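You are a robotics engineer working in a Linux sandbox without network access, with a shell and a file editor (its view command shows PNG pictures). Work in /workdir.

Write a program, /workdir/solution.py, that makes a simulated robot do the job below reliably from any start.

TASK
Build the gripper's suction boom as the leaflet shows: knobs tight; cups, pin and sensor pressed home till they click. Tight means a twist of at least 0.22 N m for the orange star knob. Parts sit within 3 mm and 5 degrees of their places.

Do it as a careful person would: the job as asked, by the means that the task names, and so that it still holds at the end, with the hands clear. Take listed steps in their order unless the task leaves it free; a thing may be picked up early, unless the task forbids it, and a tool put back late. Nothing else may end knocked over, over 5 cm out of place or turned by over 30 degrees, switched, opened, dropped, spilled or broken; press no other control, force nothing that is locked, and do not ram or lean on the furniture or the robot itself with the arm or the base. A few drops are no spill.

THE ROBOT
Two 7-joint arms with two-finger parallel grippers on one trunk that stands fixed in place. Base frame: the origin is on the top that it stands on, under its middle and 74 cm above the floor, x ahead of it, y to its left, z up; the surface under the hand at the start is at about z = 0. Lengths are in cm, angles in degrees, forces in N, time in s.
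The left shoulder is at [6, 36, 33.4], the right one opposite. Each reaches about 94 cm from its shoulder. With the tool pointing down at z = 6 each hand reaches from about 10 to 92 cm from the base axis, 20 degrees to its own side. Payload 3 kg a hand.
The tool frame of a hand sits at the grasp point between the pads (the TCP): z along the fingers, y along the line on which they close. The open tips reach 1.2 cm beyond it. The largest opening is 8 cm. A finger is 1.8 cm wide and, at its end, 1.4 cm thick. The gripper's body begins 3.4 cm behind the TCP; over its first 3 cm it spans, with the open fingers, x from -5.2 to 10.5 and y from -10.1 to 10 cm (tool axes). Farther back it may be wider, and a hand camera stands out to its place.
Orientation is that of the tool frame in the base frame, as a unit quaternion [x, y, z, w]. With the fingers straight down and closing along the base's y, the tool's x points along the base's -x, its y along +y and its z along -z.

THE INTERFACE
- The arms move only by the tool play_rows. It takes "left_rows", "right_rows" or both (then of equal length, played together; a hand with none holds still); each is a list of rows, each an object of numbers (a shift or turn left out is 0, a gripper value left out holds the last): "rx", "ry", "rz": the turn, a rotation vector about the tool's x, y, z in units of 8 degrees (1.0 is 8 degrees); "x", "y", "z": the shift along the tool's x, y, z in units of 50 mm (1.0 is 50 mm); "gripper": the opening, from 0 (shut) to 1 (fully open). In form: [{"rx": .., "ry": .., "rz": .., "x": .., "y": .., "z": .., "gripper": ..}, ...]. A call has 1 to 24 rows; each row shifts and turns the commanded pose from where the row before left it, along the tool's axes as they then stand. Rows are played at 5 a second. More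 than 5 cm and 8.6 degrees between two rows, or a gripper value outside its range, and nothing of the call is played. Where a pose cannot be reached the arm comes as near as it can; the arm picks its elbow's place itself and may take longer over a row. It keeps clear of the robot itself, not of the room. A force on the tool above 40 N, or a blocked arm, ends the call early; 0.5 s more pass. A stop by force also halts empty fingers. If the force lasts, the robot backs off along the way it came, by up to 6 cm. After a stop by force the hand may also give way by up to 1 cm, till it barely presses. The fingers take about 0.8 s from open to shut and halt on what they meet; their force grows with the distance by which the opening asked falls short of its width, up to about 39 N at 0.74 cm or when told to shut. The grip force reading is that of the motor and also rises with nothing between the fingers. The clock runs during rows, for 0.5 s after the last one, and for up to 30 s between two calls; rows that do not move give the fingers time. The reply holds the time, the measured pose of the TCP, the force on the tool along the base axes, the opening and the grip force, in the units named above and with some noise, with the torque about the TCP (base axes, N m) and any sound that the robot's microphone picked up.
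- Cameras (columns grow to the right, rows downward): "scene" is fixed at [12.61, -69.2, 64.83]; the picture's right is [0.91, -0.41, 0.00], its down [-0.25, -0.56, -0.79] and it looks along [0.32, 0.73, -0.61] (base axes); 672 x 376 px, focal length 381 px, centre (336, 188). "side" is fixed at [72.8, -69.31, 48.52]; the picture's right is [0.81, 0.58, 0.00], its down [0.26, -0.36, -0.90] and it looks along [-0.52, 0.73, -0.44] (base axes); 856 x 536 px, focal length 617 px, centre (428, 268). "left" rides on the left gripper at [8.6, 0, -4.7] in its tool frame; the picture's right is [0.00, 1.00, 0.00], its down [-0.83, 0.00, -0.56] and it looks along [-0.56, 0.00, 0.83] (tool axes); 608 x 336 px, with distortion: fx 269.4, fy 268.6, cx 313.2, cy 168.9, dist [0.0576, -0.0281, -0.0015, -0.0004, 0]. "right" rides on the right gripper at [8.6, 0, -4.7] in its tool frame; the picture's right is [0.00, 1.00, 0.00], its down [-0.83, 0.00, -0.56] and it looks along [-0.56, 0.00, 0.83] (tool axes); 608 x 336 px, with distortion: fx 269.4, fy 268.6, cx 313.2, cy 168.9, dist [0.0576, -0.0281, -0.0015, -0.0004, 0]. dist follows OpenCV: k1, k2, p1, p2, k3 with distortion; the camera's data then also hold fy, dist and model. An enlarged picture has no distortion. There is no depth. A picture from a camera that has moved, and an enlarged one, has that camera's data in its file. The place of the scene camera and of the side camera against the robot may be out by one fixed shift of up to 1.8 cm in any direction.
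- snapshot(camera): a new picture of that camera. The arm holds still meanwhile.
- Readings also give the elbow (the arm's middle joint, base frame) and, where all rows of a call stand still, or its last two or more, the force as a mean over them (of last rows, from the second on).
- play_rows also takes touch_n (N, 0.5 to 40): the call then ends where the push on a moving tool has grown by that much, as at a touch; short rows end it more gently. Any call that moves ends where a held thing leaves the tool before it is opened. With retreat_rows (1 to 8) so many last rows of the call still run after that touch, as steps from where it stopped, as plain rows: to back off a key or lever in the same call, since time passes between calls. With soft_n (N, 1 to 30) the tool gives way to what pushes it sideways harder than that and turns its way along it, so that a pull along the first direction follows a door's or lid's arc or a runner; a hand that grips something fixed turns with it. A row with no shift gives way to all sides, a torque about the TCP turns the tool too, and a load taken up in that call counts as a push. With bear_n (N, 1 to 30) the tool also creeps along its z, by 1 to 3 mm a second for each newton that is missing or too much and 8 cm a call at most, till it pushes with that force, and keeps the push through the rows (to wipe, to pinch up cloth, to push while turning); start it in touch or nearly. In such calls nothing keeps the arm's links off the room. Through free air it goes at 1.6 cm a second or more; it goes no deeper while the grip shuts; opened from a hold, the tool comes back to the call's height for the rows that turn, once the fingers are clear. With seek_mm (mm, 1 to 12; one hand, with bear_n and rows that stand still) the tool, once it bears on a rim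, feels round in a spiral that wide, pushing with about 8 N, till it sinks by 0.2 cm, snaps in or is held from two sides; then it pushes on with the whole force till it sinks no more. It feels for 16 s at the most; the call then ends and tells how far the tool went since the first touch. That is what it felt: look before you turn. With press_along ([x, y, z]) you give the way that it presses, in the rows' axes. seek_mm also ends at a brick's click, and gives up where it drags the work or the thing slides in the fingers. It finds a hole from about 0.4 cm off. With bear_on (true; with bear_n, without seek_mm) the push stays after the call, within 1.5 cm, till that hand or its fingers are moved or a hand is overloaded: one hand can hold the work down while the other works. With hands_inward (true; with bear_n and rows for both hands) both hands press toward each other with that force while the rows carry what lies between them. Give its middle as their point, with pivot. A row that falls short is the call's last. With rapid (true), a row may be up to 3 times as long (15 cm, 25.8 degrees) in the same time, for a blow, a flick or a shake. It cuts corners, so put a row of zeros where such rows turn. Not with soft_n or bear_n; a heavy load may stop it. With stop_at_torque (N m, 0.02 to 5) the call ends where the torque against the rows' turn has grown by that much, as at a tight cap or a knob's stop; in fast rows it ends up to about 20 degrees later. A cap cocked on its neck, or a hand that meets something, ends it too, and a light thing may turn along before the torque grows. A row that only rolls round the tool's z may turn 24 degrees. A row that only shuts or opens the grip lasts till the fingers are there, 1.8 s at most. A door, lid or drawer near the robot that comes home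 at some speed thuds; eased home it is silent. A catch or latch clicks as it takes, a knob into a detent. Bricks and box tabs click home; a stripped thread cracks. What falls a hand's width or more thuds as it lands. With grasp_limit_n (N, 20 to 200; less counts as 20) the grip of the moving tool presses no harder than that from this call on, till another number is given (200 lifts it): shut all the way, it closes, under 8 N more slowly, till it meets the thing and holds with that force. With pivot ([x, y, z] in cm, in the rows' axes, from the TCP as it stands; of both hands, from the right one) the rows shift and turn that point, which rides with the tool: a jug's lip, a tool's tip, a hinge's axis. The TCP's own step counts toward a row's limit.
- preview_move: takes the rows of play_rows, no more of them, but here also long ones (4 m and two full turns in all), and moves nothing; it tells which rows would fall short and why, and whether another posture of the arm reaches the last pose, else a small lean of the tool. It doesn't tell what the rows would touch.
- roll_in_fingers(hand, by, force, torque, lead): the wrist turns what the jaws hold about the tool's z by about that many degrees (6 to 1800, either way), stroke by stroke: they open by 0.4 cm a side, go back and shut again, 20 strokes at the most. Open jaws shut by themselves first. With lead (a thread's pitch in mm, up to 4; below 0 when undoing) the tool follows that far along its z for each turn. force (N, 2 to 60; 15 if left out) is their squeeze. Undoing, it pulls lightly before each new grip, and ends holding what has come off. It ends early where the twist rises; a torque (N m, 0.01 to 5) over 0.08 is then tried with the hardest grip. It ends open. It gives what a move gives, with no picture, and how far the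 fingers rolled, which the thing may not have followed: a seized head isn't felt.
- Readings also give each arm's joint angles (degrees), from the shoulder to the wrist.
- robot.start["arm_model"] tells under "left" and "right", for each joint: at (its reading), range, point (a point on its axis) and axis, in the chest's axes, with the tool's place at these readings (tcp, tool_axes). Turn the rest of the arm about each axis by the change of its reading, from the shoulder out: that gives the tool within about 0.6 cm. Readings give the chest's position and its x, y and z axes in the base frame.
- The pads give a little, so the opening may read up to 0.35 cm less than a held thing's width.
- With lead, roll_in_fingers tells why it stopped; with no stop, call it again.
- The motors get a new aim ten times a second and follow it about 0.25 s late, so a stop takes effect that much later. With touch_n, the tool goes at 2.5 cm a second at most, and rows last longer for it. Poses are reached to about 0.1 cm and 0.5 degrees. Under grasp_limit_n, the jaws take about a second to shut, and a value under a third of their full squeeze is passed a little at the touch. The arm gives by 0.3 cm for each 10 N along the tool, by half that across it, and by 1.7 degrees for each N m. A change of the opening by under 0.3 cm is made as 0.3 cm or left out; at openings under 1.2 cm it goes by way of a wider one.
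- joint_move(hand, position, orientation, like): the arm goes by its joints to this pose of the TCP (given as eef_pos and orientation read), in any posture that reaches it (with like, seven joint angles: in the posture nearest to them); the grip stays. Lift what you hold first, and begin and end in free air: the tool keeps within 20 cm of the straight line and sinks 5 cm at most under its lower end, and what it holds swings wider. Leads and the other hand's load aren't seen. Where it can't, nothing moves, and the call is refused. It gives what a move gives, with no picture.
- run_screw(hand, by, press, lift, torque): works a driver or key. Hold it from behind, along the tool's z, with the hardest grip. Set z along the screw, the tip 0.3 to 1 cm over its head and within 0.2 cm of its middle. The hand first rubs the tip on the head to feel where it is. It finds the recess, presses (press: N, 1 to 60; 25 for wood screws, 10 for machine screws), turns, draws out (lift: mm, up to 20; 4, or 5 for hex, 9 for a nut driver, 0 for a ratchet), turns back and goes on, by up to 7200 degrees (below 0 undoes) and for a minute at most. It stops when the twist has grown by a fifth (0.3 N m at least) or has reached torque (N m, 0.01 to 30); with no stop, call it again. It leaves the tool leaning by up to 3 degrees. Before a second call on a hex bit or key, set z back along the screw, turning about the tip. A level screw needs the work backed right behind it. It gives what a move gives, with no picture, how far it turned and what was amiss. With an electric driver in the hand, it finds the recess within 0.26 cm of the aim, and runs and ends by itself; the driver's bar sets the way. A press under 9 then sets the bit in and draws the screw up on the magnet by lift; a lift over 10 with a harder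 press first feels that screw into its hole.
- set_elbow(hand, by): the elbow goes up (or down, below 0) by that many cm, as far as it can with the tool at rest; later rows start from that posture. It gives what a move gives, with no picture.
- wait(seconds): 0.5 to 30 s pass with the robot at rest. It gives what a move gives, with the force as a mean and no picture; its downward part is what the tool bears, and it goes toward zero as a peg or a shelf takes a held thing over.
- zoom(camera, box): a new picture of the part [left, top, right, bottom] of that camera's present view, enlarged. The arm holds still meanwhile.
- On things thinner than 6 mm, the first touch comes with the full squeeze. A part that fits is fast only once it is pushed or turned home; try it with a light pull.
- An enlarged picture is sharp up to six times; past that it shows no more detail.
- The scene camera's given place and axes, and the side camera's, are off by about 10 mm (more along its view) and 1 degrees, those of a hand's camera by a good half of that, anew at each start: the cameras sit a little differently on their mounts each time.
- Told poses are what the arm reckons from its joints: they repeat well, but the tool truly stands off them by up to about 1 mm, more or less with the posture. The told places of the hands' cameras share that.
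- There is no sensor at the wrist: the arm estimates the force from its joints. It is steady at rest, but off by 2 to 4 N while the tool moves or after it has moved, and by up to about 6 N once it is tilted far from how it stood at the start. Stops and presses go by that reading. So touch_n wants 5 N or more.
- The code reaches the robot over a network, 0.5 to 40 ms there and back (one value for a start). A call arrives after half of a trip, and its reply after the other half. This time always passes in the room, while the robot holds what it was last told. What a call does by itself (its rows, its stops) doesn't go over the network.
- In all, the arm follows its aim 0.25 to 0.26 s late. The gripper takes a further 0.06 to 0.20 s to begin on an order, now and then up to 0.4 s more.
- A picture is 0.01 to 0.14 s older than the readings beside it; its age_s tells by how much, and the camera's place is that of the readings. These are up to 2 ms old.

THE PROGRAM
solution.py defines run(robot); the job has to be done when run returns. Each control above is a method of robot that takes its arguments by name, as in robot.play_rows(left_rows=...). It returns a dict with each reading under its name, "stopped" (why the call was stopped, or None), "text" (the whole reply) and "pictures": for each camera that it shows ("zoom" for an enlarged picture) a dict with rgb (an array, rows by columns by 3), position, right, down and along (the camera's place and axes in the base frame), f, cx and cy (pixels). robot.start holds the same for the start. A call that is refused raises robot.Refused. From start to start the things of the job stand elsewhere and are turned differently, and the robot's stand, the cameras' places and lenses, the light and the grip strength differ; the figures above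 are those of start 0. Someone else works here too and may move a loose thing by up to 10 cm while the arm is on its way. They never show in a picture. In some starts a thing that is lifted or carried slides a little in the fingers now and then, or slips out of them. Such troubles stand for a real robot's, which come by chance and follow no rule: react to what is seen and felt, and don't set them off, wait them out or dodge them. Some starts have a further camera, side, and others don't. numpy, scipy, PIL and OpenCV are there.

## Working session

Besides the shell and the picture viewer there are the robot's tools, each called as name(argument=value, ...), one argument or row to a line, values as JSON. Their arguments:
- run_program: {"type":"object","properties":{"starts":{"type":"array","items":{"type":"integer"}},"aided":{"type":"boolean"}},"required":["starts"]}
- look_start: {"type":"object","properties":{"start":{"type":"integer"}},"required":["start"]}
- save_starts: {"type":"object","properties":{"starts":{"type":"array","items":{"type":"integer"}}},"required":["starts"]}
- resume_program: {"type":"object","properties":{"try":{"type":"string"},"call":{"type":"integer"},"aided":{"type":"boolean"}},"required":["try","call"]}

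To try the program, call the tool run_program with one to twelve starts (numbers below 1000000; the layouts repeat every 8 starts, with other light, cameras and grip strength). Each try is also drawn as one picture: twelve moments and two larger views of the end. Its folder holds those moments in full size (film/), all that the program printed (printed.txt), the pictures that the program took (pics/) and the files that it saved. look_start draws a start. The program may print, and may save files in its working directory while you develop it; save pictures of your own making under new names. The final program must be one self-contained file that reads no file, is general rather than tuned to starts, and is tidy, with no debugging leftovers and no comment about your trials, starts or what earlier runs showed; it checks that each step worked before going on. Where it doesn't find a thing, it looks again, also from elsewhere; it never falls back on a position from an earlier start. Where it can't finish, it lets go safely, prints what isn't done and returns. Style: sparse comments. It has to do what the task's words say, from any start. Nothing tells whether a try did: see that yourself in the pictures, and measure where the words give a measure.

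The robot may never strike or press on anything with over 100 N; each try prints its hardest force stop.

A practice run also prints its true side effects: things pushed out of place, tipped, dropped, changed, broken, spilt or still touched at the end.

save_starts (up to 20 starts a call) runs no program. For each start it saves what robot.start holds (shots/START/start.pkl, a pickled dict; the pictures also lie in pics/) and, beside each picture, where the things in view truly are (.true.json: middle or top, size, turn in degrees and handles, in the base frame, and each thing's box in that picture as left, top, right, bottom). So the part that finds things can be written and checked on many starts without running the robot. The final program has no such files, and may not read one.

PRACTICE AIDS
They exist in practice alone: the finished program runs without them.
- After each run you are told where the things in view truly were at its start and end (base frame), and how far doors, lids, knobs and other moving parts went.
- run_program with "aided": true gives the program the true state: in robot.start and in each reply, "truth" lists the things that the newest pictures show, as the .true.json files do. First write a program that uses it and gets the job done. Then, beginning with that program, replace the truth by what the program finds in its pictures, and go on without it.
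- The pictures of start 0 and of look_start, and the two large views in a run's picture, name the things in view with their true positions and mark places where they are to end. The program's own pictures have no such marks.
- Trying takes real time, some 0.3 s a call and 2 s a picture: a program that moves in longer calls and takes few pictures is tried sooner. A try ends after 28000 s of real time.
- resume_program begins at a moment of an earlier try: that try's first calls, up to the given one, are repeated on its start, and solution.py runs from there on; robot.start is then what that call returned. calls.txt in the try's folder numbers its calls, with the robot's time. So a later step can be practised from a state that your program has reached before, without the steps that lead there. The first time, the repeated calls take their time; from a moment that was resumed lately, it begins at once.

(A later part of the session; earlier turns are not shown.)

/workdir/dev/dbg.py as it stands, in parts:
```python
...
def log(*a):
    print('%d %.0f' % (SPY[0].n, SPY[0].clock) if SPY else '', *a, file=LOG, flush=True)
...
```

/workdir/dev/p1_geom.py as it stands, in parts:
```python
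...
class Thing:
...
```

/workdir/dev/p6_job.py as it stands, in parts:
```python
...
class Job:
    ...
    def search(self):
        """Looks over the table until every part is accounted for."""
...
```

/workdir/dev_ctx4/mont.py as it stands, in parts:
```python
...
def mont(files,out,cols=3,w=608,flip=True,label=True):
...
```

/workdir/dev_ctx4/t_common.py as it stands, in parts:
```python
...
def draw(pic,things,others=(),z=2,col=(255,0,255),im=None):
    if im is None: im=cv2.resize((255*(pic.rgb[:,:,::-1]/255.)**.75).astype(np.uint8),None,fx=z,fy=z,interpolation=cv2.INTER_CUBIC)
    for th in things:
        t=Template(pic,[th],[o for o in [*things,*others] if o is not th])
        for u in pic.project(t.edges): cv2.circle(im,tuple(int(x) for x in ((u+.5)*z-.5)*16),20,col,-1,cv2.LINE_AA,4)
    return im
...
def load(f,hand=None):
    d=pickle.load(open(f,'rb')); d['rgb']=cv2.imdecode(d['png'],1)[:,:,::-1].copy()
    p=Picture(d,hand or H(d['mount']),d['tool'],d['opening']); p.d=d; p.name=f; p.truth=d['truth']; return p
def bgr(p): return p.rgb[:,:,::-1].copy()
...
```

```bash
cd /workdir && p(){ echo "== $1"; awk -v a=$2 -v b=$3 '$1>=a && $1<=b' runs/026_start$1/log.txt | grep -v PIC | sed -e 's/ E \[.*sw -\?[0-9]*//' -e 's/Grasp//' -e 's/np.float64//g' -e 's/stopped in row//'| cut -c1-170; }; p 4 1664 1704; p 4 1798 1817
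```

```text
== 4
1664 2636    l 4  [36.05, 35.9, 62.05] yaw -0 lean 0 F [-0.1, 0.7, -0.3] Tz 0.29 op 3.38 0.0  
1667 2642    r 24  [41.68, 1.01, 34.15] yaw 152 lean 23 F [2.4, 0.6, 0.9] Tz 0.12 op 4.37 0.0  
1668 2645    r 14  [28.35, 21.93, 20.24] yaw -135 lean 34 F [1.0, 1.2, 0.0] Tz 0.09 op 4.37 0.0  
1669 2645 EXAMINE arm [30.03 24.45  5.2  -0.17  0.  ] -> [30.07 24.42  5.2  -0.15  0.  ] [ 0.42  0.9  43.16]
1669 2645     truth err [ 0.07 -0.09 -0.05] yaw -0.1 tilt 0 vs 0.0
1671 2651    r 24  [46.87, -14.82, 15.73] yaw 101 lean 24 F [-0.3, 1.7, 2.3] Tz 0.08 op 4.37 0.1  
1672 2654    r 10  [45.53, -26.39, 14.26] yaw 60 lean 34 F [0.2, 1.9, 3.1] Tz 0.17 op 4.37 0.1  
1674 2654 EXAMINE cup [ 43.04 -30.02   0.8    0.     0.  ] -> [ 42.96 -30.01   0.8    0.     0.  ] [ 0.7   1.   17.64]
1674 2654     truth err [-0.04 -0.01 -0.05]  tilt 0 vs 0.0
1675 2654 PLAN cup right mount 0.08 (u=0, z=2.5, width=4.1, spin=60, tilt=0, skew=0, stroke=0, cost=0, use='mount', roll=0) [0. 0. 1.] [35.07 24.4  11.6  44.85  0.  ]
1677 2657    r 10  [42.98, -29.87, 9.24] yaw 60 lean 0 F [-1.1, 2.3, 1.8] Tz -0.06 op 6.29 0.0  
1678 2657 LAST [0.07 0.01] [ 0.45  0.99 46.98]
1678 2657     truth err [ 0.03  0.   -0.05]  tilt 0 vs 0.0
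1679 2659    r 1  [42.97, -29.95, 9.36] yaw 60 lean 0 F [-1.3, 2.2, 1.3] Tz 0.05 op 6.29 0.1  
1680 2662    r 13 {'touch_n': 8} [43.02, -29.86, 3.29] yaw 60 lean 0 F [0.7, 1.6, 1.3] Tz 0.11 op 6.29 0.0  
1681 2663    r 2  [43.05, -29.91, 3.3] yaw 60 lean 0 F [0.7, 1.6, 1.5] Tz 0.14 op 6.29 0.1  
1682 2665    r 3 {'grasp_limit_n': 200} [43.02, -29.94, 3.3] yaw 60 lean 0 F [0.7, 1.6, 1.6] Tz 0.11 op 4.02 28.2  
1683 2666    r 5  [43.03, -29.93, 4.81] yaw 60 lean 0 F [-0.6, 1.6, 0.0] Tz -0.16 op 4.02 28.1  
1684 2668    r 4  [43.0, -29.95, 9.32] yaw 60 lean 0 F [-0.7, 1.7, 0.5] Tz 0.17 op 4.02 27.6  
1686 2673    r 24  [35.01, 24.48, 16.74] yaw 104 lean 0 F [0.9, 1.5, 0.4] Tz -0.04 op 4.02 28.4  
1687 2674    r 2  [35.04, 24.45, 16.75] yaw 104 lean 0 F [1.1, 1.4, 0.7] Tz -0.04 op 4.02 27.8  
1688 2675    r 3  [35.04, 24.46, 16.74] yaw 104 lean 0 F [0.5, 1.7, 1.1] Tz 0.07 op 4.02 28.5  
1689 2675     truth err [-0.02  0.02 -0.01]  tilt 0 vs 0.3
1689 2675 HOLD cup [-0.    0.02 -0.  ] [0. 0. 0.] [ 0.09  0.67 62.82] 1.87
1689 2675     truth err [-0.04  0.01 -0.01]  tilt 0 vs 0.3
1689 2675 HOLD cup [ 0.99 -0.01 -1.03] [0.47 8.99 0.  ] [ 0.24  0.83 78.48] 1.87
1689 2675     truth err [-0.25  0.9  -1.03]  tilt 0 vs 9.3
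1689 2675 SLID
1690 2678    r 3  [35.36, 23.39, 16.49] yaw 104 lean 9 F [-0.4, 2.2, 1.7] Tz 0.08 op 4.02 28.4  
1691 2683    r 22 {'touch_n': 6.0} [35.38, 23.28, 14.86] yaw 104 lean 9 F [0.6, 0.9, 1.1] Tz 0.17 op 4.02 28.0  22 (right hand): TOUCH 
1691 2683 HEIGHT cup 0 -0.11
1692 2684    r 3  [35.39, 23.28, 14.86] yaw 104 lean 9 F [-0.6, -1.0, 6.7] Tz 0.17 op 4.02 28.0  
1693 2685    r 3  [35.4, 23.3, 14.86] yaw 104 lean 9 F [-1.8, -3.6, 12.5] Tz 0.19 op 4.02 27.9  
1694 2686    r 3  [35.43, 23.3, 14.86] yaw 105 lean 10 F [-3.0, -3.8, 17.5] Tz 0.19 op 4.02 27.8  
1695 2688    r 3  [35.45, 23.28, 14.85] yaw 105 lean 10 F [-2.1, -5.5, 22.4] Tz 0.18 op 4.02 28.3  
1696 2689    r 3  [35.53, 23.2, 14.78] yaw 105 lean 10 F [-2.6, -9.1, 27.1] Tz 0.13 op 4.02 28.0  
1697 2690    r 3  [35.58, 23.21, 14.77] yaw 105 lean 10 F [-3.9, -11.9, 32.3] Tz 0.17 op 4.02 28.3  
1698 2691    r 3  [36.08, 22.91, 14.0] yaw 104 lean 10 F [6.5, -15.4, 24.0] Tz 0.21 op 4.02 28.0  
1699 2692    r 3  [36.12, 22.94, 14.0] yaw 104 lean 10 F [5.7, -17.4, 28.9] Tz 0.23 op 4.02 28.1  
1700 2693    r 3  [36.35, 22.77, 12.95] yaw 104 lean 9 F [13.4, -12.3, 15.0] Tz 0.24 op 3.94 28.2  
1701 2695    r 6  [36.34, 22.63, 12.81] yaw 104 lean 9 F [0.8, 2.0, 0.9] Tz 0.18 op 3.94 27.5  
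1702 2697    r 6  [36.39, 22.61, 14.36] yaw 104 lean 9 F [0.7, 0.7, 0.9] Tz 0.09 op 3.94 28.2  
1703 2698    r 5  [35.3, 23.31, 16.46] yaw 104 lean 10 F [1.1, 0.6, 0.5] Tz -0.05 op 3.94 27.4  
1704 2703    r 21 {'touch_n': 6.0} [35.3, 23.43, 14.34] yaw 105 lean 9 F [-0.1, 1.0, 2.1] Tz 0.08 op 3.94 28.0  
1704 2703 HEIGHT cup 1 -0.63
== 4
1798 2843    r 7  [36.06, 23.18, 13.24] yaw 105 lean 10 F [-1.0, 2.1, 4.5] Tz 0.21 op 3.92 27.6  
1799 2845    r 8  [36.13, 23.03, 15.16] yaw 104 lean 9 F [0.7, 2.2, -0.2] Tz -0.14 op 3.92 27.9  
1799 2845 TROUBLE the cup does not go onto its seat
1801 2851    r 24  [42.42, -30.99, 15.08] yaw 60 lean 9 F [0.9, 1.6, 2.3] Tz 0.13 op 3.92 27.8  
1802 2852    r 6  [42.43, -31.04, 6.67] yaw 60 lean 9 F [-1.6, 0.8, 2.4] Tz 0.22 op 3.92 27.9  
1803 2854    r 3  [42.42, -31.0, 6.67] yaw 60 lean 9 F [-0.9, 1.5, 1.9] Tz 0.11 op 3.92 28.0  
1804 2854     truth err [ 0.8   1.02 -1.45]  tilt 56 vs 0.2
1804 2854 HOLD cup [-0.    0.04  0.  ] [ 0. -0.  0.] [ 0.04  0.96 72.72] 1.55
1804 2854     truth err [ 0.76  1.04 -1.45]  tilt 56 vs 0.2
1804 2854 HOLD cup [ 0.21  0.01 -1.11] [ -0.25 -14.5   -0.  ] [ 0.08  0.97 65.88] 1.55
1804 2854     truth err [ 1.14  1.6  -2.2 ]  tilt 56 vs 14.4
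1804 2854 SLID
1805 2857    r 3  [42.45, -30.93, 5.58] yaw 60 lean 9 F [-1.7, 1.2, 1.5] Tz 0.12 op 3.92 29.0  
1806 2862    r 21 {'touch_n': 6.0} [42.37, -31.04, 3.52] yaw 60 lean 9 F [1.1, 1.9, 1.7] Tz 0.3 op 3.92 28.2  
1806 2862 HEIGHT cup 0 -0.65
1807 2863    r 3  [42.38, -31.03, 3.5] yaw 60 lean 9 F [0.8, 2.4, 1.3] Tz 0.26 op 6.32 0.0  
1808 2865    r 6  [42.46, -31.03, 8.46] yaw 60 lean 9 F [-0.5, 1.7, 0.3] Tz 0.04 op 6.32 0.0  
1811 2870    r 24  [37.36, 11.47, 17.85] yaw -166 lean 28 F [1.6, 1.1, 0.4] Tz 0.08 op 6.32 0.0  
1812 2873    r 8  [28.57, 21.64, 20.15] yaw -135 lean 34 F [0.8, 1.8, 0.9] Tz 0.15 op 6.32 0.1  
1813 2873 EXAMINE arm [30.07 24.42  5.2  -0.15  0.  ] -> [30.03 24.44  5.2  -0.16  0.  ] [ 0.43  0.87 43.16]
1813 2873     truth err [ 0.03 -0.07 -0.05] yaw -0.2 tilt 0 vs 0.0
1815 2878    r 24  [43.78, -12.37, 14.99] yaw 109 lean 29 F [-0.5, 2.3, 2.9] Tz 0.14 op 6.32 0.0  
1816 2880    r 6  [43.45, -17.67, 14.13] yaw 90 lean 34 F [0.0, 2.4, 1.9] Tz 0.14 op 6.32 0.1  
1817 2880 GONE cup [ 43.02 -30.     0.8    0.     0.  ]
1817 2880 cup [ 39.19 -31.88   0.8    0.     0.  ] 0.57 [ 0.1   0.83 33.84] True
1817 2880 cup [ 39.2  -31.88   0.8    0.     0.  ] 0.57 [ 0.1   0.83 34.2 ] True
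1817 2880 cup [ 39.2  -31.88   0.8    0.     0.  ] 0.57 [ 0.1   0.83 34.2 ] True
1817 2880 TROUBLE something has been moved
```

```bash
cd /workdir && p(){ echo "== $1"; awk -v a=$2 -v b=$3 '$1>=a && $1<=b' runs/026_start$1/log.txt | grep -v PIC | sed -e 's/ E \[.*sw -\?[0-9]*//' -e 's/Grasp//' -e 's/np.float64//g' -e 's/stopped in row//'| cut -c1-170; }; p 4 2287 2312; grep -h -B12 "snap" runs/026_start0/log.txt | sed -e 's/ E \[.*sw -\?[0-9]*//' -e 's/stopped in row//' | grep -E 'HEIGHT|snap|HOLD|SLID' | cut -c1-150
```

```text
== 4
2287 3570    r 24  [39.53, -31.06, 55.7] yaw 15 lean 3 F [2.5, 2.0, 0.8] Tz -0.01 op 3.19 0.1  
2288 3572    r 6  [35.96, -36.08, 62.03] yaw -0 lean 0 F [-0.9, 3.1, 1.0] Tz 0.0 op 3.19 0.0  
2291 3577    l 22  [32.97, 10.35, 20.02] yaw -45 lean 34 F [0.0, 3.1, -0.9] Tz 0.27 op 7.97 0.1  
2292 3577 EXAMINE block [30.06 13.51  5.2   0.24  0.  ] -> [30.   13.55  5.2   0.55  0.  ] [ 0.58  0.84 55.68]
2292 3577     truth err [-0.    0.05 -0.  ] yaw -0.5 tilt 0 vs 0.0
2294 3582    l 19  [30.34, -32.19, 13.5] yaw 0 lean 34 F [-0.2, 1.0, -1.1] Tz 0.4 op 7.97 0.2  
2296 3582 EXAMINE pin [ 25.99 -32.03   0.5    0.37   0.  ] -> [ 25.96 -31.97   0.5    0.37   0.  ] [ 0.2   1.   16.64]
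2296 3582     truth err [-0.04  0.03 -0.05]  tilt 0 vs 0.0
2297 3582 PLAN pin left mount 1.46 (u=0, z=7.2, width=1.4, spin=240, tilt=24, skew=0, stroke=0, cost=0, use='mount', roll=0) [0. 0. 1.] [ 25.    13.5    7.1  -29.45   0. 
1897 2972 HOLD cup [0.   0.04 0.05] [-0.63  1.22  0.  ] [ 0.4   0.97 52.38] 0.13
1899 2978 HEIGHT cup 0 0.63
1902 2984 HEIGHT cup 1 0.11
1906 2988    r 3  [34.94, 19.53, 14.11] yaw 105 lean 0 F [-7.1, -10.4, 25.4] Tz 0.1 op 4.03 38.9  {'heard': 'snap'}
1943 3036 HOLD cup [-0.01  0.04  0.03] [-0.18  1.39 -0.  ] [ 0.37  0.97 51.66] 0.1
1945 3041 HEIGHT cup 3 0.72
1948 3047 HEIGHT cup 4 0.03
1951 3051    r 3  [24.67, -2.41, 13.93] yaw 105 lean 1 F [-9.8, -2.4, 22.4] Tz 0.13 op 4.03 39.4  {'heard': 'snap'}
1977 3079 HOLD cup [ 0.    0.01 -0.  ] [ 0. -0.  0.] [ 0.11  0.94 56.88] 0.12
1977 3079 HOLD cup [-0.01  0.06  0.05] [-0.58  1.19  0.  ] [ 0.39  0.95 54.  ] 0.12
1979 3085 HEIGHT cup 0 0.11
1981 3087    r 3  [34.99, -13.43, 14.15] yaw 89 lean 0 F [-4.7, 1.0, 18.2] Tz 0.29 op 4.03 39.0  {'heard': 'snap'}
2008 3119 HOLD sensor [ 0.   -0.09  0.  ] [ 0. -0.  0.] [ 0.21  0.93 24.38] 0.33
2008 3119 HOLD sensor [-0.21 -0.03  0.01] [-0.67 -2.86 -0.  ] [ 0.24  0.91 27.37] 0.33
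2010 3125 HEIGHT sensor 0 0.12
2013 3128    r 3  [35.01, 8.63, 12.99] yaw 120 lean 24 F [-4.3, -4.0, 20.9] Tz 0.26 op 1.78 38.7  {'heard': 'snap'}
2042 3169 HEIGHT pin 0 0.68
2045 3174 HEIGHT pin 1 0.73
2048 3180 HEIGHT pin 2 0.5
2051 3183    r 3  [25.13, 8.47, 14.37] yaw 135 lean 36 F [-4.2, -0.4, 11.5] Tz 0.22 op 1.36 39.3  {'heard': 'snap'}
```

```bash
cd /workdir && cat > dev/t8.py <<'E'
import re,sys,glob,numpy as np
np.set_printoptions(precision=2,suppress=True)
for f in sorted(sum((glob.glob(f'runs/{a}*/log.txt') for a in sys.argv[1:]),[])):
    L=open(f).read().split('\n'); fresh=False; out=[]; n=0
    for i,l in enumerate(L):
        if "'grasp_limit_n': 200" in l: fresh=True
        if fresh and 'left the tool' in l and 'TROUBLE' not in l: out.append(l.split()[0]+':DROP '+kind); fresh=False; n+=1
        if ' PLAN ' in l: kind=l.split()[3]
        if ' HOLD ' in l and fresh:
            fresh=False; n+=1
            m=re.search(r'truth err \[(.*?)\].*tilt (\d+)',L[i-1])
            if m:
                e=np.array(m[1].split(),float)
                if np.abs(e).max()>0.16 or int(m[2])>1: out.append('%s:%s %s t%s'%(l.split()[0],l.split()[3],e,m[2]))
    print(f[5:-8],n,' | '.join(out))
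E
python dev/t8.py 016 017 018 019 020 021 022 026
```

```text
016_start3 0 
017_start3 0 
018_start3 0 
019_start3 0 
020_start0 0 
020_start3 0 
021_start0 5 
021_start3 4 116:DROP knob | 193:DROP arm
022_start0 20 317:block [ 0.15  0.3  -0.05] t0 | 1958:cup [ 0.06 -0.03 -0.03] t3
022_start1 19 
022_start11 8 
022_start2 20 316:block [ 0.04  0.54 -0.01] t0
022_start4 10 
022_start5 0 
022_start6 0 
022_start7 0 
026_start0 35 1068:knob [-0.27 -0.54 -0.16] t46 | 1102:knob [-0.13 -0.01  0.12] t22 | 1133:knob [-0.03 -0.    0.05] t5 | 1167:knob [-0.21 -0.34 -0.02] t18
026_start1 0 
026_start10 37 
026_start3 0 
026_start4 31 302:block [ 0.38 -0.11 -0.05] t0
026_start5 19 237:DROP arm
026_start6 9 453:knob [0.05 0.   0.17] t0
026_start7 9 
```

```bash
cd /workdir && cat > tmp/a.py <<'E'
exec(open('dev/t_common.py').read())
ims=[]
for f in ('026_start4/p1689','026_start5/p0154','026_start4/p2304','026_start0/p1977'):
    fs=sorted(glob.glob('runs/'+f.split('/')[0]+'/p*.pkl')); f=[x for x in fs if x>='runs/'+f][0]
    p=load(f); k,P=p.d['load']; print(f,k)
    ims+= [bgr(p),draw(p,[Thing(k,P)],z=1)]
mont(ims,'tmp/m.png',4,456,flip=False)
E
python tmp/a.py
```

```text
runs/026_start4/p1689.pkl cup
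runs/026_start5/p0154.pkl armTraceback (most recent call last):
  File "/workdir/tmp/a.py", line 5, in <module>
    p=load(f); k,P=p.d['load']; print(f,k)
               ^^^
TypeError: cannot unpack non-iterable NoneType object
```

View /workdir/tmp/m.png

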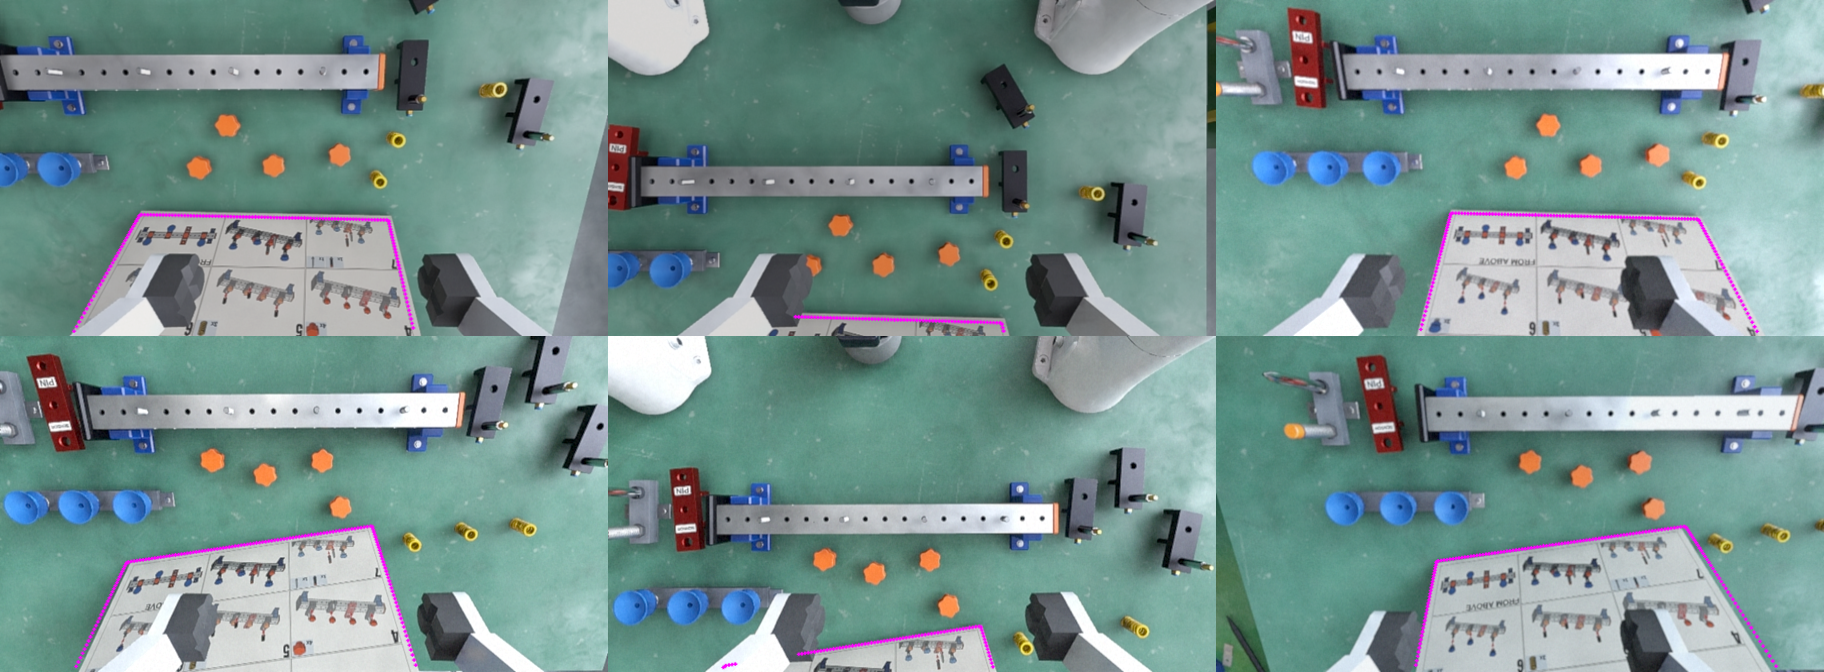

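```bash
cd /workdir && p(){ echo "== $1"; awk -v a=$2 -v b=$3 '$1>=a && $1<=b' runs/$1/log.txt | grep -v -e PIC -e truth | sed -e 's/ E \[.*sw -\?[0-9]*//' -e 's/Grasp//' -e 's/np.float64//g' -e 's/stopped in row//'| cut -c1-170; }; p 021_start3 103 116; p 021_start3 183 193; grep -E "PLAN|TROUBLE" runs/021_start3/log.txt | cut -c1-140; sed -i "s/'026_start4\/p2304'/'026_start4\/p2353'/" tmp/a.py; python tmp/a.py
```

```text
== 021_start3
104 151 EXAMINE knob [ 35.32  24.3    0.   -30.15   0.  ] -> [ 35.35  24.29   0.   -30.41   0.  ] [ 0.68  1.   10.95]
105 151 PLAN knob left stage 5.32 (u=0, z=2.8, width=2.97, spin=0, tilt=-24, skew=20, stroke=0, cost=1.0, use='carry', roll=0) [0. 0. 1.] [ 39.99   5.    -0.   -30.     0
107 153    l 4  [35.36, 24.28, 8.86] yaw -10 lean 24 F [1.5, -3.4, 0.6] Tz -0.07 op 4.18 0.1  
108 153 LAST [-0.03  0.02] [ 0.63  0.99 15.9 ]
109 154    l 1  [35.36, 24.28, 8.85] yaw -10 lean 24 F [1.4, -3.5, 0.5] Tz -0.07 op 4.18 0.1  
110 158    l 13 {'touch_n': 8} [35.36, 24.28, 2.79] yaw -10 lean 24 F [1.4, -2.4, 0.6] Tz 0.02 op 4.18 0.1  
111 159    l 2  [35.35, 24.28, 2.8] yaw -10 lean 24 F [1.4, -2.3, 0.6] Tz 0.02 op 4.18 0.1  
112 160    l 3 {'grasp_limit_n': 200} [35.35, 24.28, 2.8] yaw -10 lean 24 F [1.3, -2.4, 0.6] Tz 0.02 op 3.28 33.7  
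113 161    l 5  [35.37, 24.26, 4.26] yaw -10 lean 24 F [1.8, -1.9, -0.8] Tz -0.13 op 3.28 34.3  
114 163    l 4  [35.37, 24.34, 8.77] yaw -10 lean 24 F [-0.3, -1.8, -0.1] Tz -0.18 op 3.28 34.1  
116 164    l 12  [37.92, 18.35, 7.71] yaw -17 lean 24 F [-0.1, -0.8, 1.7] Tz -0.04 op 0.0 26.6  4 (left hand): the held thing left the tool 
116 164 TROUBLE the left hand was stopped:  4 (left hand): the held thing left the tool; the commanded pose is now the measured one
== 021_start3
184 255    l 4  [28.3, 49.99, 10.97] yaw -4 lean 24 F [1.9, -0.6, 1.0] Tz -0.01 op 2.59 0.1  
185 255 LAST [-0.02 -0.  ] [ 0.46  1.   53.04]
186 256    l 1  [28.25, 50.07, 10.97] yaw -4 lean 24 F [2.1, -0.8, 1.0] Tz -0.01 op 2.59 0.1  
187 259    l 12 {'touch_n': 8} [28.19, 50.05, 4.94] yaw -4 lean 24 F [-0.1, -1.9, 0.9] Tz 0.04 op 2.59 0.0  
188 260    l 2  [28.19, 50.04, 4.97] yaw -4 lean 24 F [-0.1, -1.8, 0.9] Tz 0.04 op 2.59 0.0  
189 261    l 3 {'grasp_limit_n': 200} [28.19, 50.03, 4.97] yaw -4 lean 24 F [-0.1, -2.2, 1.1] Tz 0.04 op 1.19 34.3  
190 263    l 5  [28.16, 50.06, 6.48] yaw -4 lean 24 F [0.5, -2.4, -3.4] Tz -0.07 op 1.19 33.8  
191 264    l 4  [28.22, 50.13, 11.01] yaw -4 lean 24 F [-0.3, -2.8, -4.1] Tz -0.21 op 1.19 34.0  
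193 266    l 24  [30.51, 47.15, 21.16] yaw -19 lean 22 F [0.1, 0.3, -1.8] Tz -0.01 op 0.0 26.7  7 (left hand): the held thing left the tool {'heard': 'thud'}
193 266 TROUBLE the left hand was stopped:  7 (left hand): the held thing left the tool; the commanded pose is now the measured one
83 124 PLAN knob left stage 2.85 Grasp(u=0, z=2.8, width=2.97, spin=300, tilt=0, skew=0, stroke=0, cost=0.5, use='carry', roll=0) [0. 0. 1.]
105 151 PLAN knob left stage 5.32 Grasp(u=0, z=2.8, width=2.97, spin=0, tilt=-24, skew=20, stroke=0, cost=1.0, use='carry', roll=0) [0. 0. 1
116 164 TROUBLE the left hand was stopped: stopped in row 4 (left hand): the held thing left the tool; the commanded pose is now the measure
155 215 PLAN arm left mount 0.61 Grasp(u=5, z=5.0, width=1.2, spin=0, tilt=-12, skew=0, stroke=0, cost=0, use='mount', roll=0) [0. 0. 1.] [3
182 252 PLAN arm left mount 1.46 Grasp(u=5, z=5.0, width=1.2, spin=0, tilt=-24, skew=0, stroke=0, cost=0, use='mount', roll=0) [0. 0. 1.] [ 
193 266 TROUBLE the left hand was stopped: stopped in row 7 (left hand): the held thing left the tool; the commanded pose is now the measure
279 380 TROUBLE no hand can get at the part
367 509 TROUBLE no hand can get at the part
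455 632 TROUBLE no hand can get at the part
543 756 TROUBLE no hand can get at the part
631 881 TROUBLE no hand can get at the part
719 1005 TROUBLE no hand can get at the part
807 1128 TROUBLE no hand can get at the part
895 1251 TROUBLE no hand can get at the part
983 1376 TROUBLE no hand can get at the part
runs/026_start4/p1689.pkl cup
runs/026_start5/p0154.pkl arm
runs/026_start4/p2353.pkl pin
runs/026_start0/p1977.pkl cup
```

View /workdir/tmp/m.png

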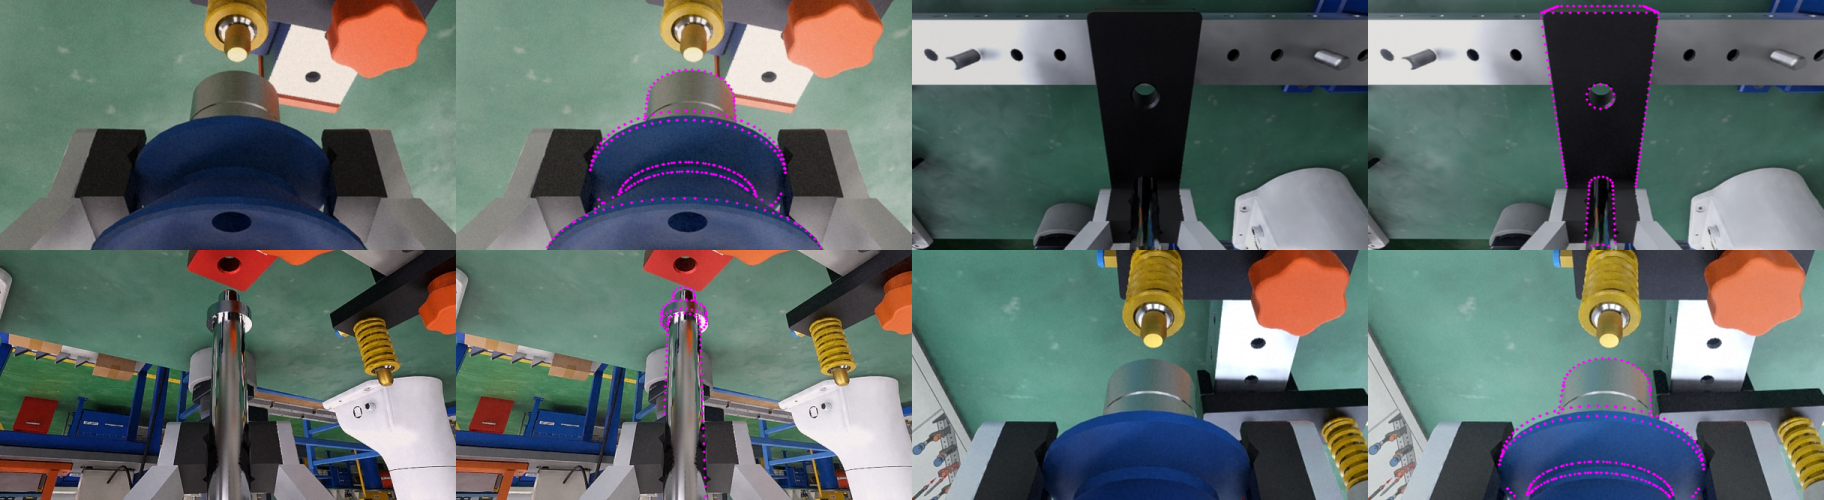

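```bash
cd /workdir && p(){ echo "== $1"; awk -v a=$2 -v b=$3 '$1>=a && $1<=b' runs/026_start$1/log.txt | grep -v -e PIC | sed -e 's/ E \[.*sw -\?[0-9]*//' -e 's/Grasp//' -e 's/np.float64//g' -e 's/stopped in row.*TOUCH/T/' -e "s/{'touch_n': 6.0}//" -e 's/ Tz [-0-9.]*//' | cut -c1-130; }; p 0 1897 1906; p 0 2040 2052; p 4 2305 2322; cat dev/t13.py
```

```text
== 0
1897 2972     truth err [ 0.05  0.09 -0.  ]  tilt 1 vs 0.2
1897 2972 HOLD cup [ 0. -0.  0.] [ 0. -0.  0.] [ 0.13  0.96 55.44] 0.13
1897 2972     truth err [ 0.05  0.09 -0.  ]  tilt 1 vs 0.2
1897 2972 HOLD cup [0.   0.04 0.05] [-0.63  1.22  0.  ] [ 0.4   0.97 52.38] 0.13
1897 2972     truth err [0.02 0.07 0.05]  tilt 1 vs 1.5
1898 2974    r 3  [35.0, 19.57, 15.61] yaw 105 lean 0 F [-5.1, 0.5, 1.7] op 4.03 38.7  
1899 2978    r 21  [34.99, 19.61, 14.77] yaw 105 lean 0 F [-2.8, 0.1, 0.6] op 4.03 39.4 T 
1899 2978 HEIGHT cup 0 0.63
1900 2979    r 3  [34.96, 19.56, 15.59] yaw 105 lean 0 F [-2.6, 1.0, 2.4] op 4.03 39.0  
1901 2980    r 2  [34.96, 19.57, 15.7] yaw 105 lean 0 F [-2.4, -0.3, 2.3] op 4.03 39.2  
1902 2984    r 22  [34.95, 19.57, 14.25] yaw 105 lean 0 F [-1.5, 1.1, 2.3] op 4.03 39.3 T 
1902 2984 HEIGHT cup 1 0.11
1903 2985    r 3  [34.95, 19.58, 14.23] yaw 105 lean 0 F [-2.6, -0.7, 7.8] op 4.03 38.7  
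1904 2986    r 3  [34.95, 19.58, 14.21] yaw 105 lean 0 F [-3.9, -3.6, 14.3] op 4.03 39.1  
1905 2987    r 3  [34.95, 19.58, 14.18] yaw 105 lean 0 F [-5.0, -5.4, 18.3] op 4.03 38.8  
1906 2988    r 3  [34.94, 19.53, 14.11] yaw 105 lean 0 F [-7.1, -10.4, 25.4] op 4.03 38.9  {'heard': 'snap'}
== 0
2040 3164     truth err [ 0.01  0.07 -0.04]  tilt 0 vs 0.2
2040 3164 HOLD pin [-0.    0.05  0.  ] [ 0. -0.  0.] [ 0.3   1.   27.56] 0.15
2040 3164     truth err [-0.02  0.04 -0.04]  tilt 0 vs 0.2
2040 3164 HOLD pin [-0.    0.06  0.15] [-0.13  0.09  0.  ] [ 0.37  1.   27.04] 0.15
2040 3164     truth err [-0.02  0.03  0.11]  tilt 0 vs 0.4
2041 3166    r 3  [24.98, 8.49, 15.94] yaw 135 lean 35 F [-2.7, -1.1, 0.5] op 1.36 38.8  
2042 3169    r 23  [25.03, 8.53, 14.99] yaw 135 lean 35 F [-2.6, 0.0, 2.1] op 1.36 39.2 T 
2042 3169 HEIGHT pin 0 0.68
2043 3170    r 4  [24.99, 8.55, 16.03] yaw 135 lean 35 F [-2.6, -0.2, -0.2] op 1.36 39.2  
2044 3171    r 2  [24.95, 8.56, 16.02] yaw 135 lean 35 F [-2.2, 0.6, -1.6] op 1.36 38.1  
2045 3174    r 24  [25.03, 8.51, 15.04] yaw 135 lean 35 F [-1.1, -1.4, 0.0] op 1.36 38.8 T 
2045 3174 HEIGHT pin 1 0.73
2046 3175    r 4  [24.99, 8.5, 16.08] yaw 135 lean 35 F [-4.6, -1.8, 1.1] op 1.36 38.9  
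2047 3176    r 2  [25.13, 8.46, 16.01] yaw 135 lean 35 F [-4.2, -1.2, 1.4] op 1.36 39.5  
2048 3180    r 24  [25.09, 8.47, 14.81] yaw 135 lean 35 F [-3.4, -0.2, -0.9] op 1.36 38.9 T 
2048 3180 HEIGHT pin 2 0.5
2049 3181    r 3  [25.11, 8.48, 14.81] yaw 135 lean 35 F [-5.1, -0.7, 7.5] op 1.36 38.9  
2050 3182    r 3  [25.13, 8.49, 14.69] yaw 135 lean 35 F [-6.2, -3.1, 13.7] op 1.36 38.8  
2051 3183    r 3  [25.13, 8.47, 14.37] yaw 135 lean 36 F [-4.2, -0.4, 11.5] op 1.36 39.3  {'heard': 'snap'}
2052 3184    r 3  [25.15, 8.47, 14.35] yaw 135 lean 36 F [-5.4, 0.4, 2.7] op 1.36 39.4  
== 4
exec(open('dev/t9.py').read().split("if __name__")[0])
rng=np.random.default_rng(0)
for kind in sys.argv[1:]:
    A=held(kind); A=[A[i] for i in rng.permutation(len(A))[:14]]; R=[];S=[]
    for p,T in A:
        th=Thing(kind,T); tilt=lean(p.tool)*np.sign(p.tool[2,0]); pivot=p.tool@DOWN@frame(pitch=-tilt)
        if lean(pivot)>5: pivot=p.tool@DOWN@frame(pitch=tilt)
        spin=2 if kind=='arm' else .3*(kind in SYMMETRY)
        a=fit([th],[p],[],(0,.04,0,0,0,spin),pivot); b=fit([th],[p],[],(0.2, 0.04, 0.25, 0.5, 3, spin),pivot,14,350)
        c=inverse(pivot)@b.motion@pivot; foot=(inverse(pivot)@b.motion@T-inverse(pivot)@T)[:3,3]
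        R.append(np.r_[c[:3,3],turn_between(np.eye(4),c)[1],foot,a.edge,b.edge])
        d=pivot@twist(rng.normal(size=6)*(.3,0,.4,0,6,0))@inverse(pivot); t2=th.at(d@T)
        a2=fit([t2],[p],[],(0,.04,0,0,0,spin),pivot); b2=fit([t2],[p],[],(0.35, 0.04, 0.45, 0.5, 7, spin),pivot,14,350); b3=fit([t2.at(b2.motion@t2.pose)],[p],[],(0.1, 0.04, 0.1, 0.5, 2, spin),pivot)
        S.append(np.r_[(inverse(pivot)@b3.motion@b2.motion@t2.pose-inverse(pivot)@T)[:3,3],a2.edge,b3.edge])
    R=np.array(R); S=np.array(S); np.set_printoptions(precision=2)
    print(kind,len(R),'mean',R.mean(0),'sd',R.std(0),'ratio max %.2f'%(R[:,8]/R[:,7]).max()); print('   slid: foot err',np.round(np.linalg.norm(S[:,:2],axis=1),2),'ratio',np.round(S[:,4]/S[:,3],1))
```

```bash
cd /workdir && cat dev/t9.py; for s in 0 4 10; do grep -c HEIGHT runs/026_start$s/log.txt; done; grep -h CONFIRM runs/026*/log.txt | cut -d' ' -f3- | sort | awk '{$1="";print}' | cut -c1-70
```

```text
exec(open('dev/t_common.py').read())
MID = {'arm': (2.3, 0, 3.65), 'block': (0, 0, 1.5), 'knob': (0, 0, 1.2), 'spring': (0, 0, 1.65), 'cup': (0, 0, 2.05), 'pin': (0, 0, 5.05), 'sensor': (0, 0, 4.05)}
def held(kind,runs='02[12]'):
    out=[]
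    for f in sorted(glob.glob(f'runs/{runs}_*/p*.pkl')):
        d=pickle.load(open(f,'rb'))
        if d.get('load') and d['load'][0]==kind and d['truth']:
            T=d['load'][1].copy(); m=carried(T,MID[kind])
            ts=[t for t in d['truth'] if KN.get(t['name'])==kind]
            if not ts: continue
            t=min(ts,key=lambda t:np.linalg.norm(m-t['centre']))
            if np.linalg.norm(m-t['centre'])>0.6: continue
            if t['tilt']==0: T=frame(*T[:3,3],xyy(T)[3]); m=carried(T,MID[kind])
            out.append((load(f),shifted(T,*(np.array(t['centre'])-m))))
    return out
if __name__=='__main__':
    ims=[]
    for kind,i in (a.split(':') for a in sys.argv[1:]):
        p,T=held(kind)[int(i)]; th=Thing(kind,T)
        px=p.project(th.points()); lo=np.maximum(px.min(0)-15,0).astype(int); hi=np.minimum(px.max(0)+15,p.size).astype(int); z=3
        for im in (draw(p,[],z=z),draw(p,[th],z=z)):
            c=im[lo[1]*z:hi[1]*z,lo[0]*z:hi[0]*z]; s=560/c.shape[0]; ims.append(cv2.resize(c,None,fx=s,fy=s,interpolation=cv2.INTER_AREA)[::-1,::-1])
    rows=[np.hstack(ims[i:i+2]) for i in range(0,len(ims),2)]; W=max(r.shape[1] for r in rows)
    cv2.imwrite('tmp/a.png',np.vstack([np.pad(r,((0,0),(0,W-r.shape[1]),(0,0))) for r in rows]))
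148
157
205
 arm [ 0.01 -0.02 -0.08] [ 0.45 1. 50.44]
 arm [ 0.01 -0.05 -0.03] [ 0.46 1. 51.22]
 arm [ 0.02 -0.01 0. ] [ 0.5 1. 57.46]
 arm [ 0.04 -0.01 -0.08] [ 0.4 0.94 57.72]
 arm [ 0.04 -0.03 -0.02] [ 0.44 0.93 56.94]
 arm [ 0.04 -0.05 -0.01] [ 0.47 1. 48.88]
 arm [ 0.04 -0.06 0.01] [ 0.47 1. 50.44]
 arm [ 0.06 0.04 -0.07] [ 0.48 1. 57.98]
 arm [ 0.08 0. -0.11] [ 0.4 1. 53.04]
 arm [ 0.08 0.02 -0.03] [ 0.46 0.99 55.12]
 arm [-0. -0.04 -0.02] [ 0.4 0.86 57.2 ]
 arm [-0.01 -0.01 -0.03] [ 0.48 1. 49.14]
 arm [-0.01 -0.05 -0.09] [ 0.45 1. 49.66]
 arm [-0.02 0.02 0.01] [ 0.45 0.98 57.72]
 arm [-0.02 -0.07 0.04] [ 0.5 1. 50.96]
 arm [-0.07 0.02 -0.07] [ 0.44 1. 51.22]
 arm [-0.07 0.03 -0.06] [ 0.4 0.99 58.5 ]
 arm [0. 0.01 0.02] [ 0.45 0.91 56.94]
 block [ 0. -0.01 0.01] [ 0.53 0.87 68.44]
 block [ 0.03 0. -0.02] [ 0.57 0.88 68.73]
 block [ 0.03 -0.03 -0.07] [ 0.53 0.85 58. ]
 block [ 0.06 -0.05 -0.04] [ 0.53 0.83 43.79]
 block [-0.02 0.06 -0.08] [ 0.58 0.82 57.71]
 block [0.09 0.01 0. ] [ 0.57 0.85 52.78]
 cup [ 0.37 0.14 -0.3 ] [ 0.31 0.93 57.6 ]
 cup [-0.02 0. 0.04] [ 0.48 1. 46.98]
 cup [-0.03 0. 0.03] [ 0.4 0.97 55.8 ]
 cup [-0.06 -0. 0.04] [ 0.52 1. 48.06]
 cup [-0.35 -0.01 -0.14] [ 0.33 1. 47.34]
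 cup [-0.41 0.04 -0.15] [ 0.29 0.97 54. ]
 knob [ 0.07 -0.04 0.06] [ 0.61 1. 17.1 ]
 knob [-0. 0.1 0.06] [ 0.58 0.99 17.7 ]
 knob [-0.01 0.05 0.03] [ 0.54 0.99 17.55]
 knob [-0.03 -0.07 0.05] [ 0.6 0.99 17.1 ]
 knob [-0.04 0.04 0.03] [ 0.6 0.99 16.5 ]
 knob [-0.06 0.05 0.02] [ 0.55 0.81 18. ]
 knob [-0.06 -0.04 0.04] [ 0.55 1. 17.25]
 pin [ 0.12 -0.1 0.17] [ 0.2 1. 40.3]
 pin [0.01 0.01 0.07] [ 0.3 1. 39. ]
 sensor [ 0.02 0.09 -0.08] [ 0.28 0.91 39.1 ]
 sensor [ 0.06 -0.06 -0.02] [ 0.28 0.89 39.56]
 sensor [-0.04 0.06 0.05] [ 0.28 0.85 39.79]
 spring [ 0.07 -0.03 -0.06] [ 0.55 0.99 20.55]
 spring [ 0.08 -0.09 -0.09] [ 0.51 1. 20.25]
 spring [ 0.18 -0.08 -0.2 ] [ 0.27 0.98 15.6 ]
 spring [-0.01 0.01 -0. ] [ 0.5 0.98 20.7 ]
 spring [-0.01 -0.06 -0.02] [ 0.55 1. 20.7 ]
 spring [-0.02 -0.02 -0.08] [ 0.49 0.99 20.7 ]
 spring [-0.02 -0.09 -0.11] [ 0.45 0.98 20.55]
 spring [-0.05 -0.04 -0.05] [ 0.43 0.99 20.55]
 spring [-0.2 0.02 -0.13] [ 0.3 0.98 19.35]
```

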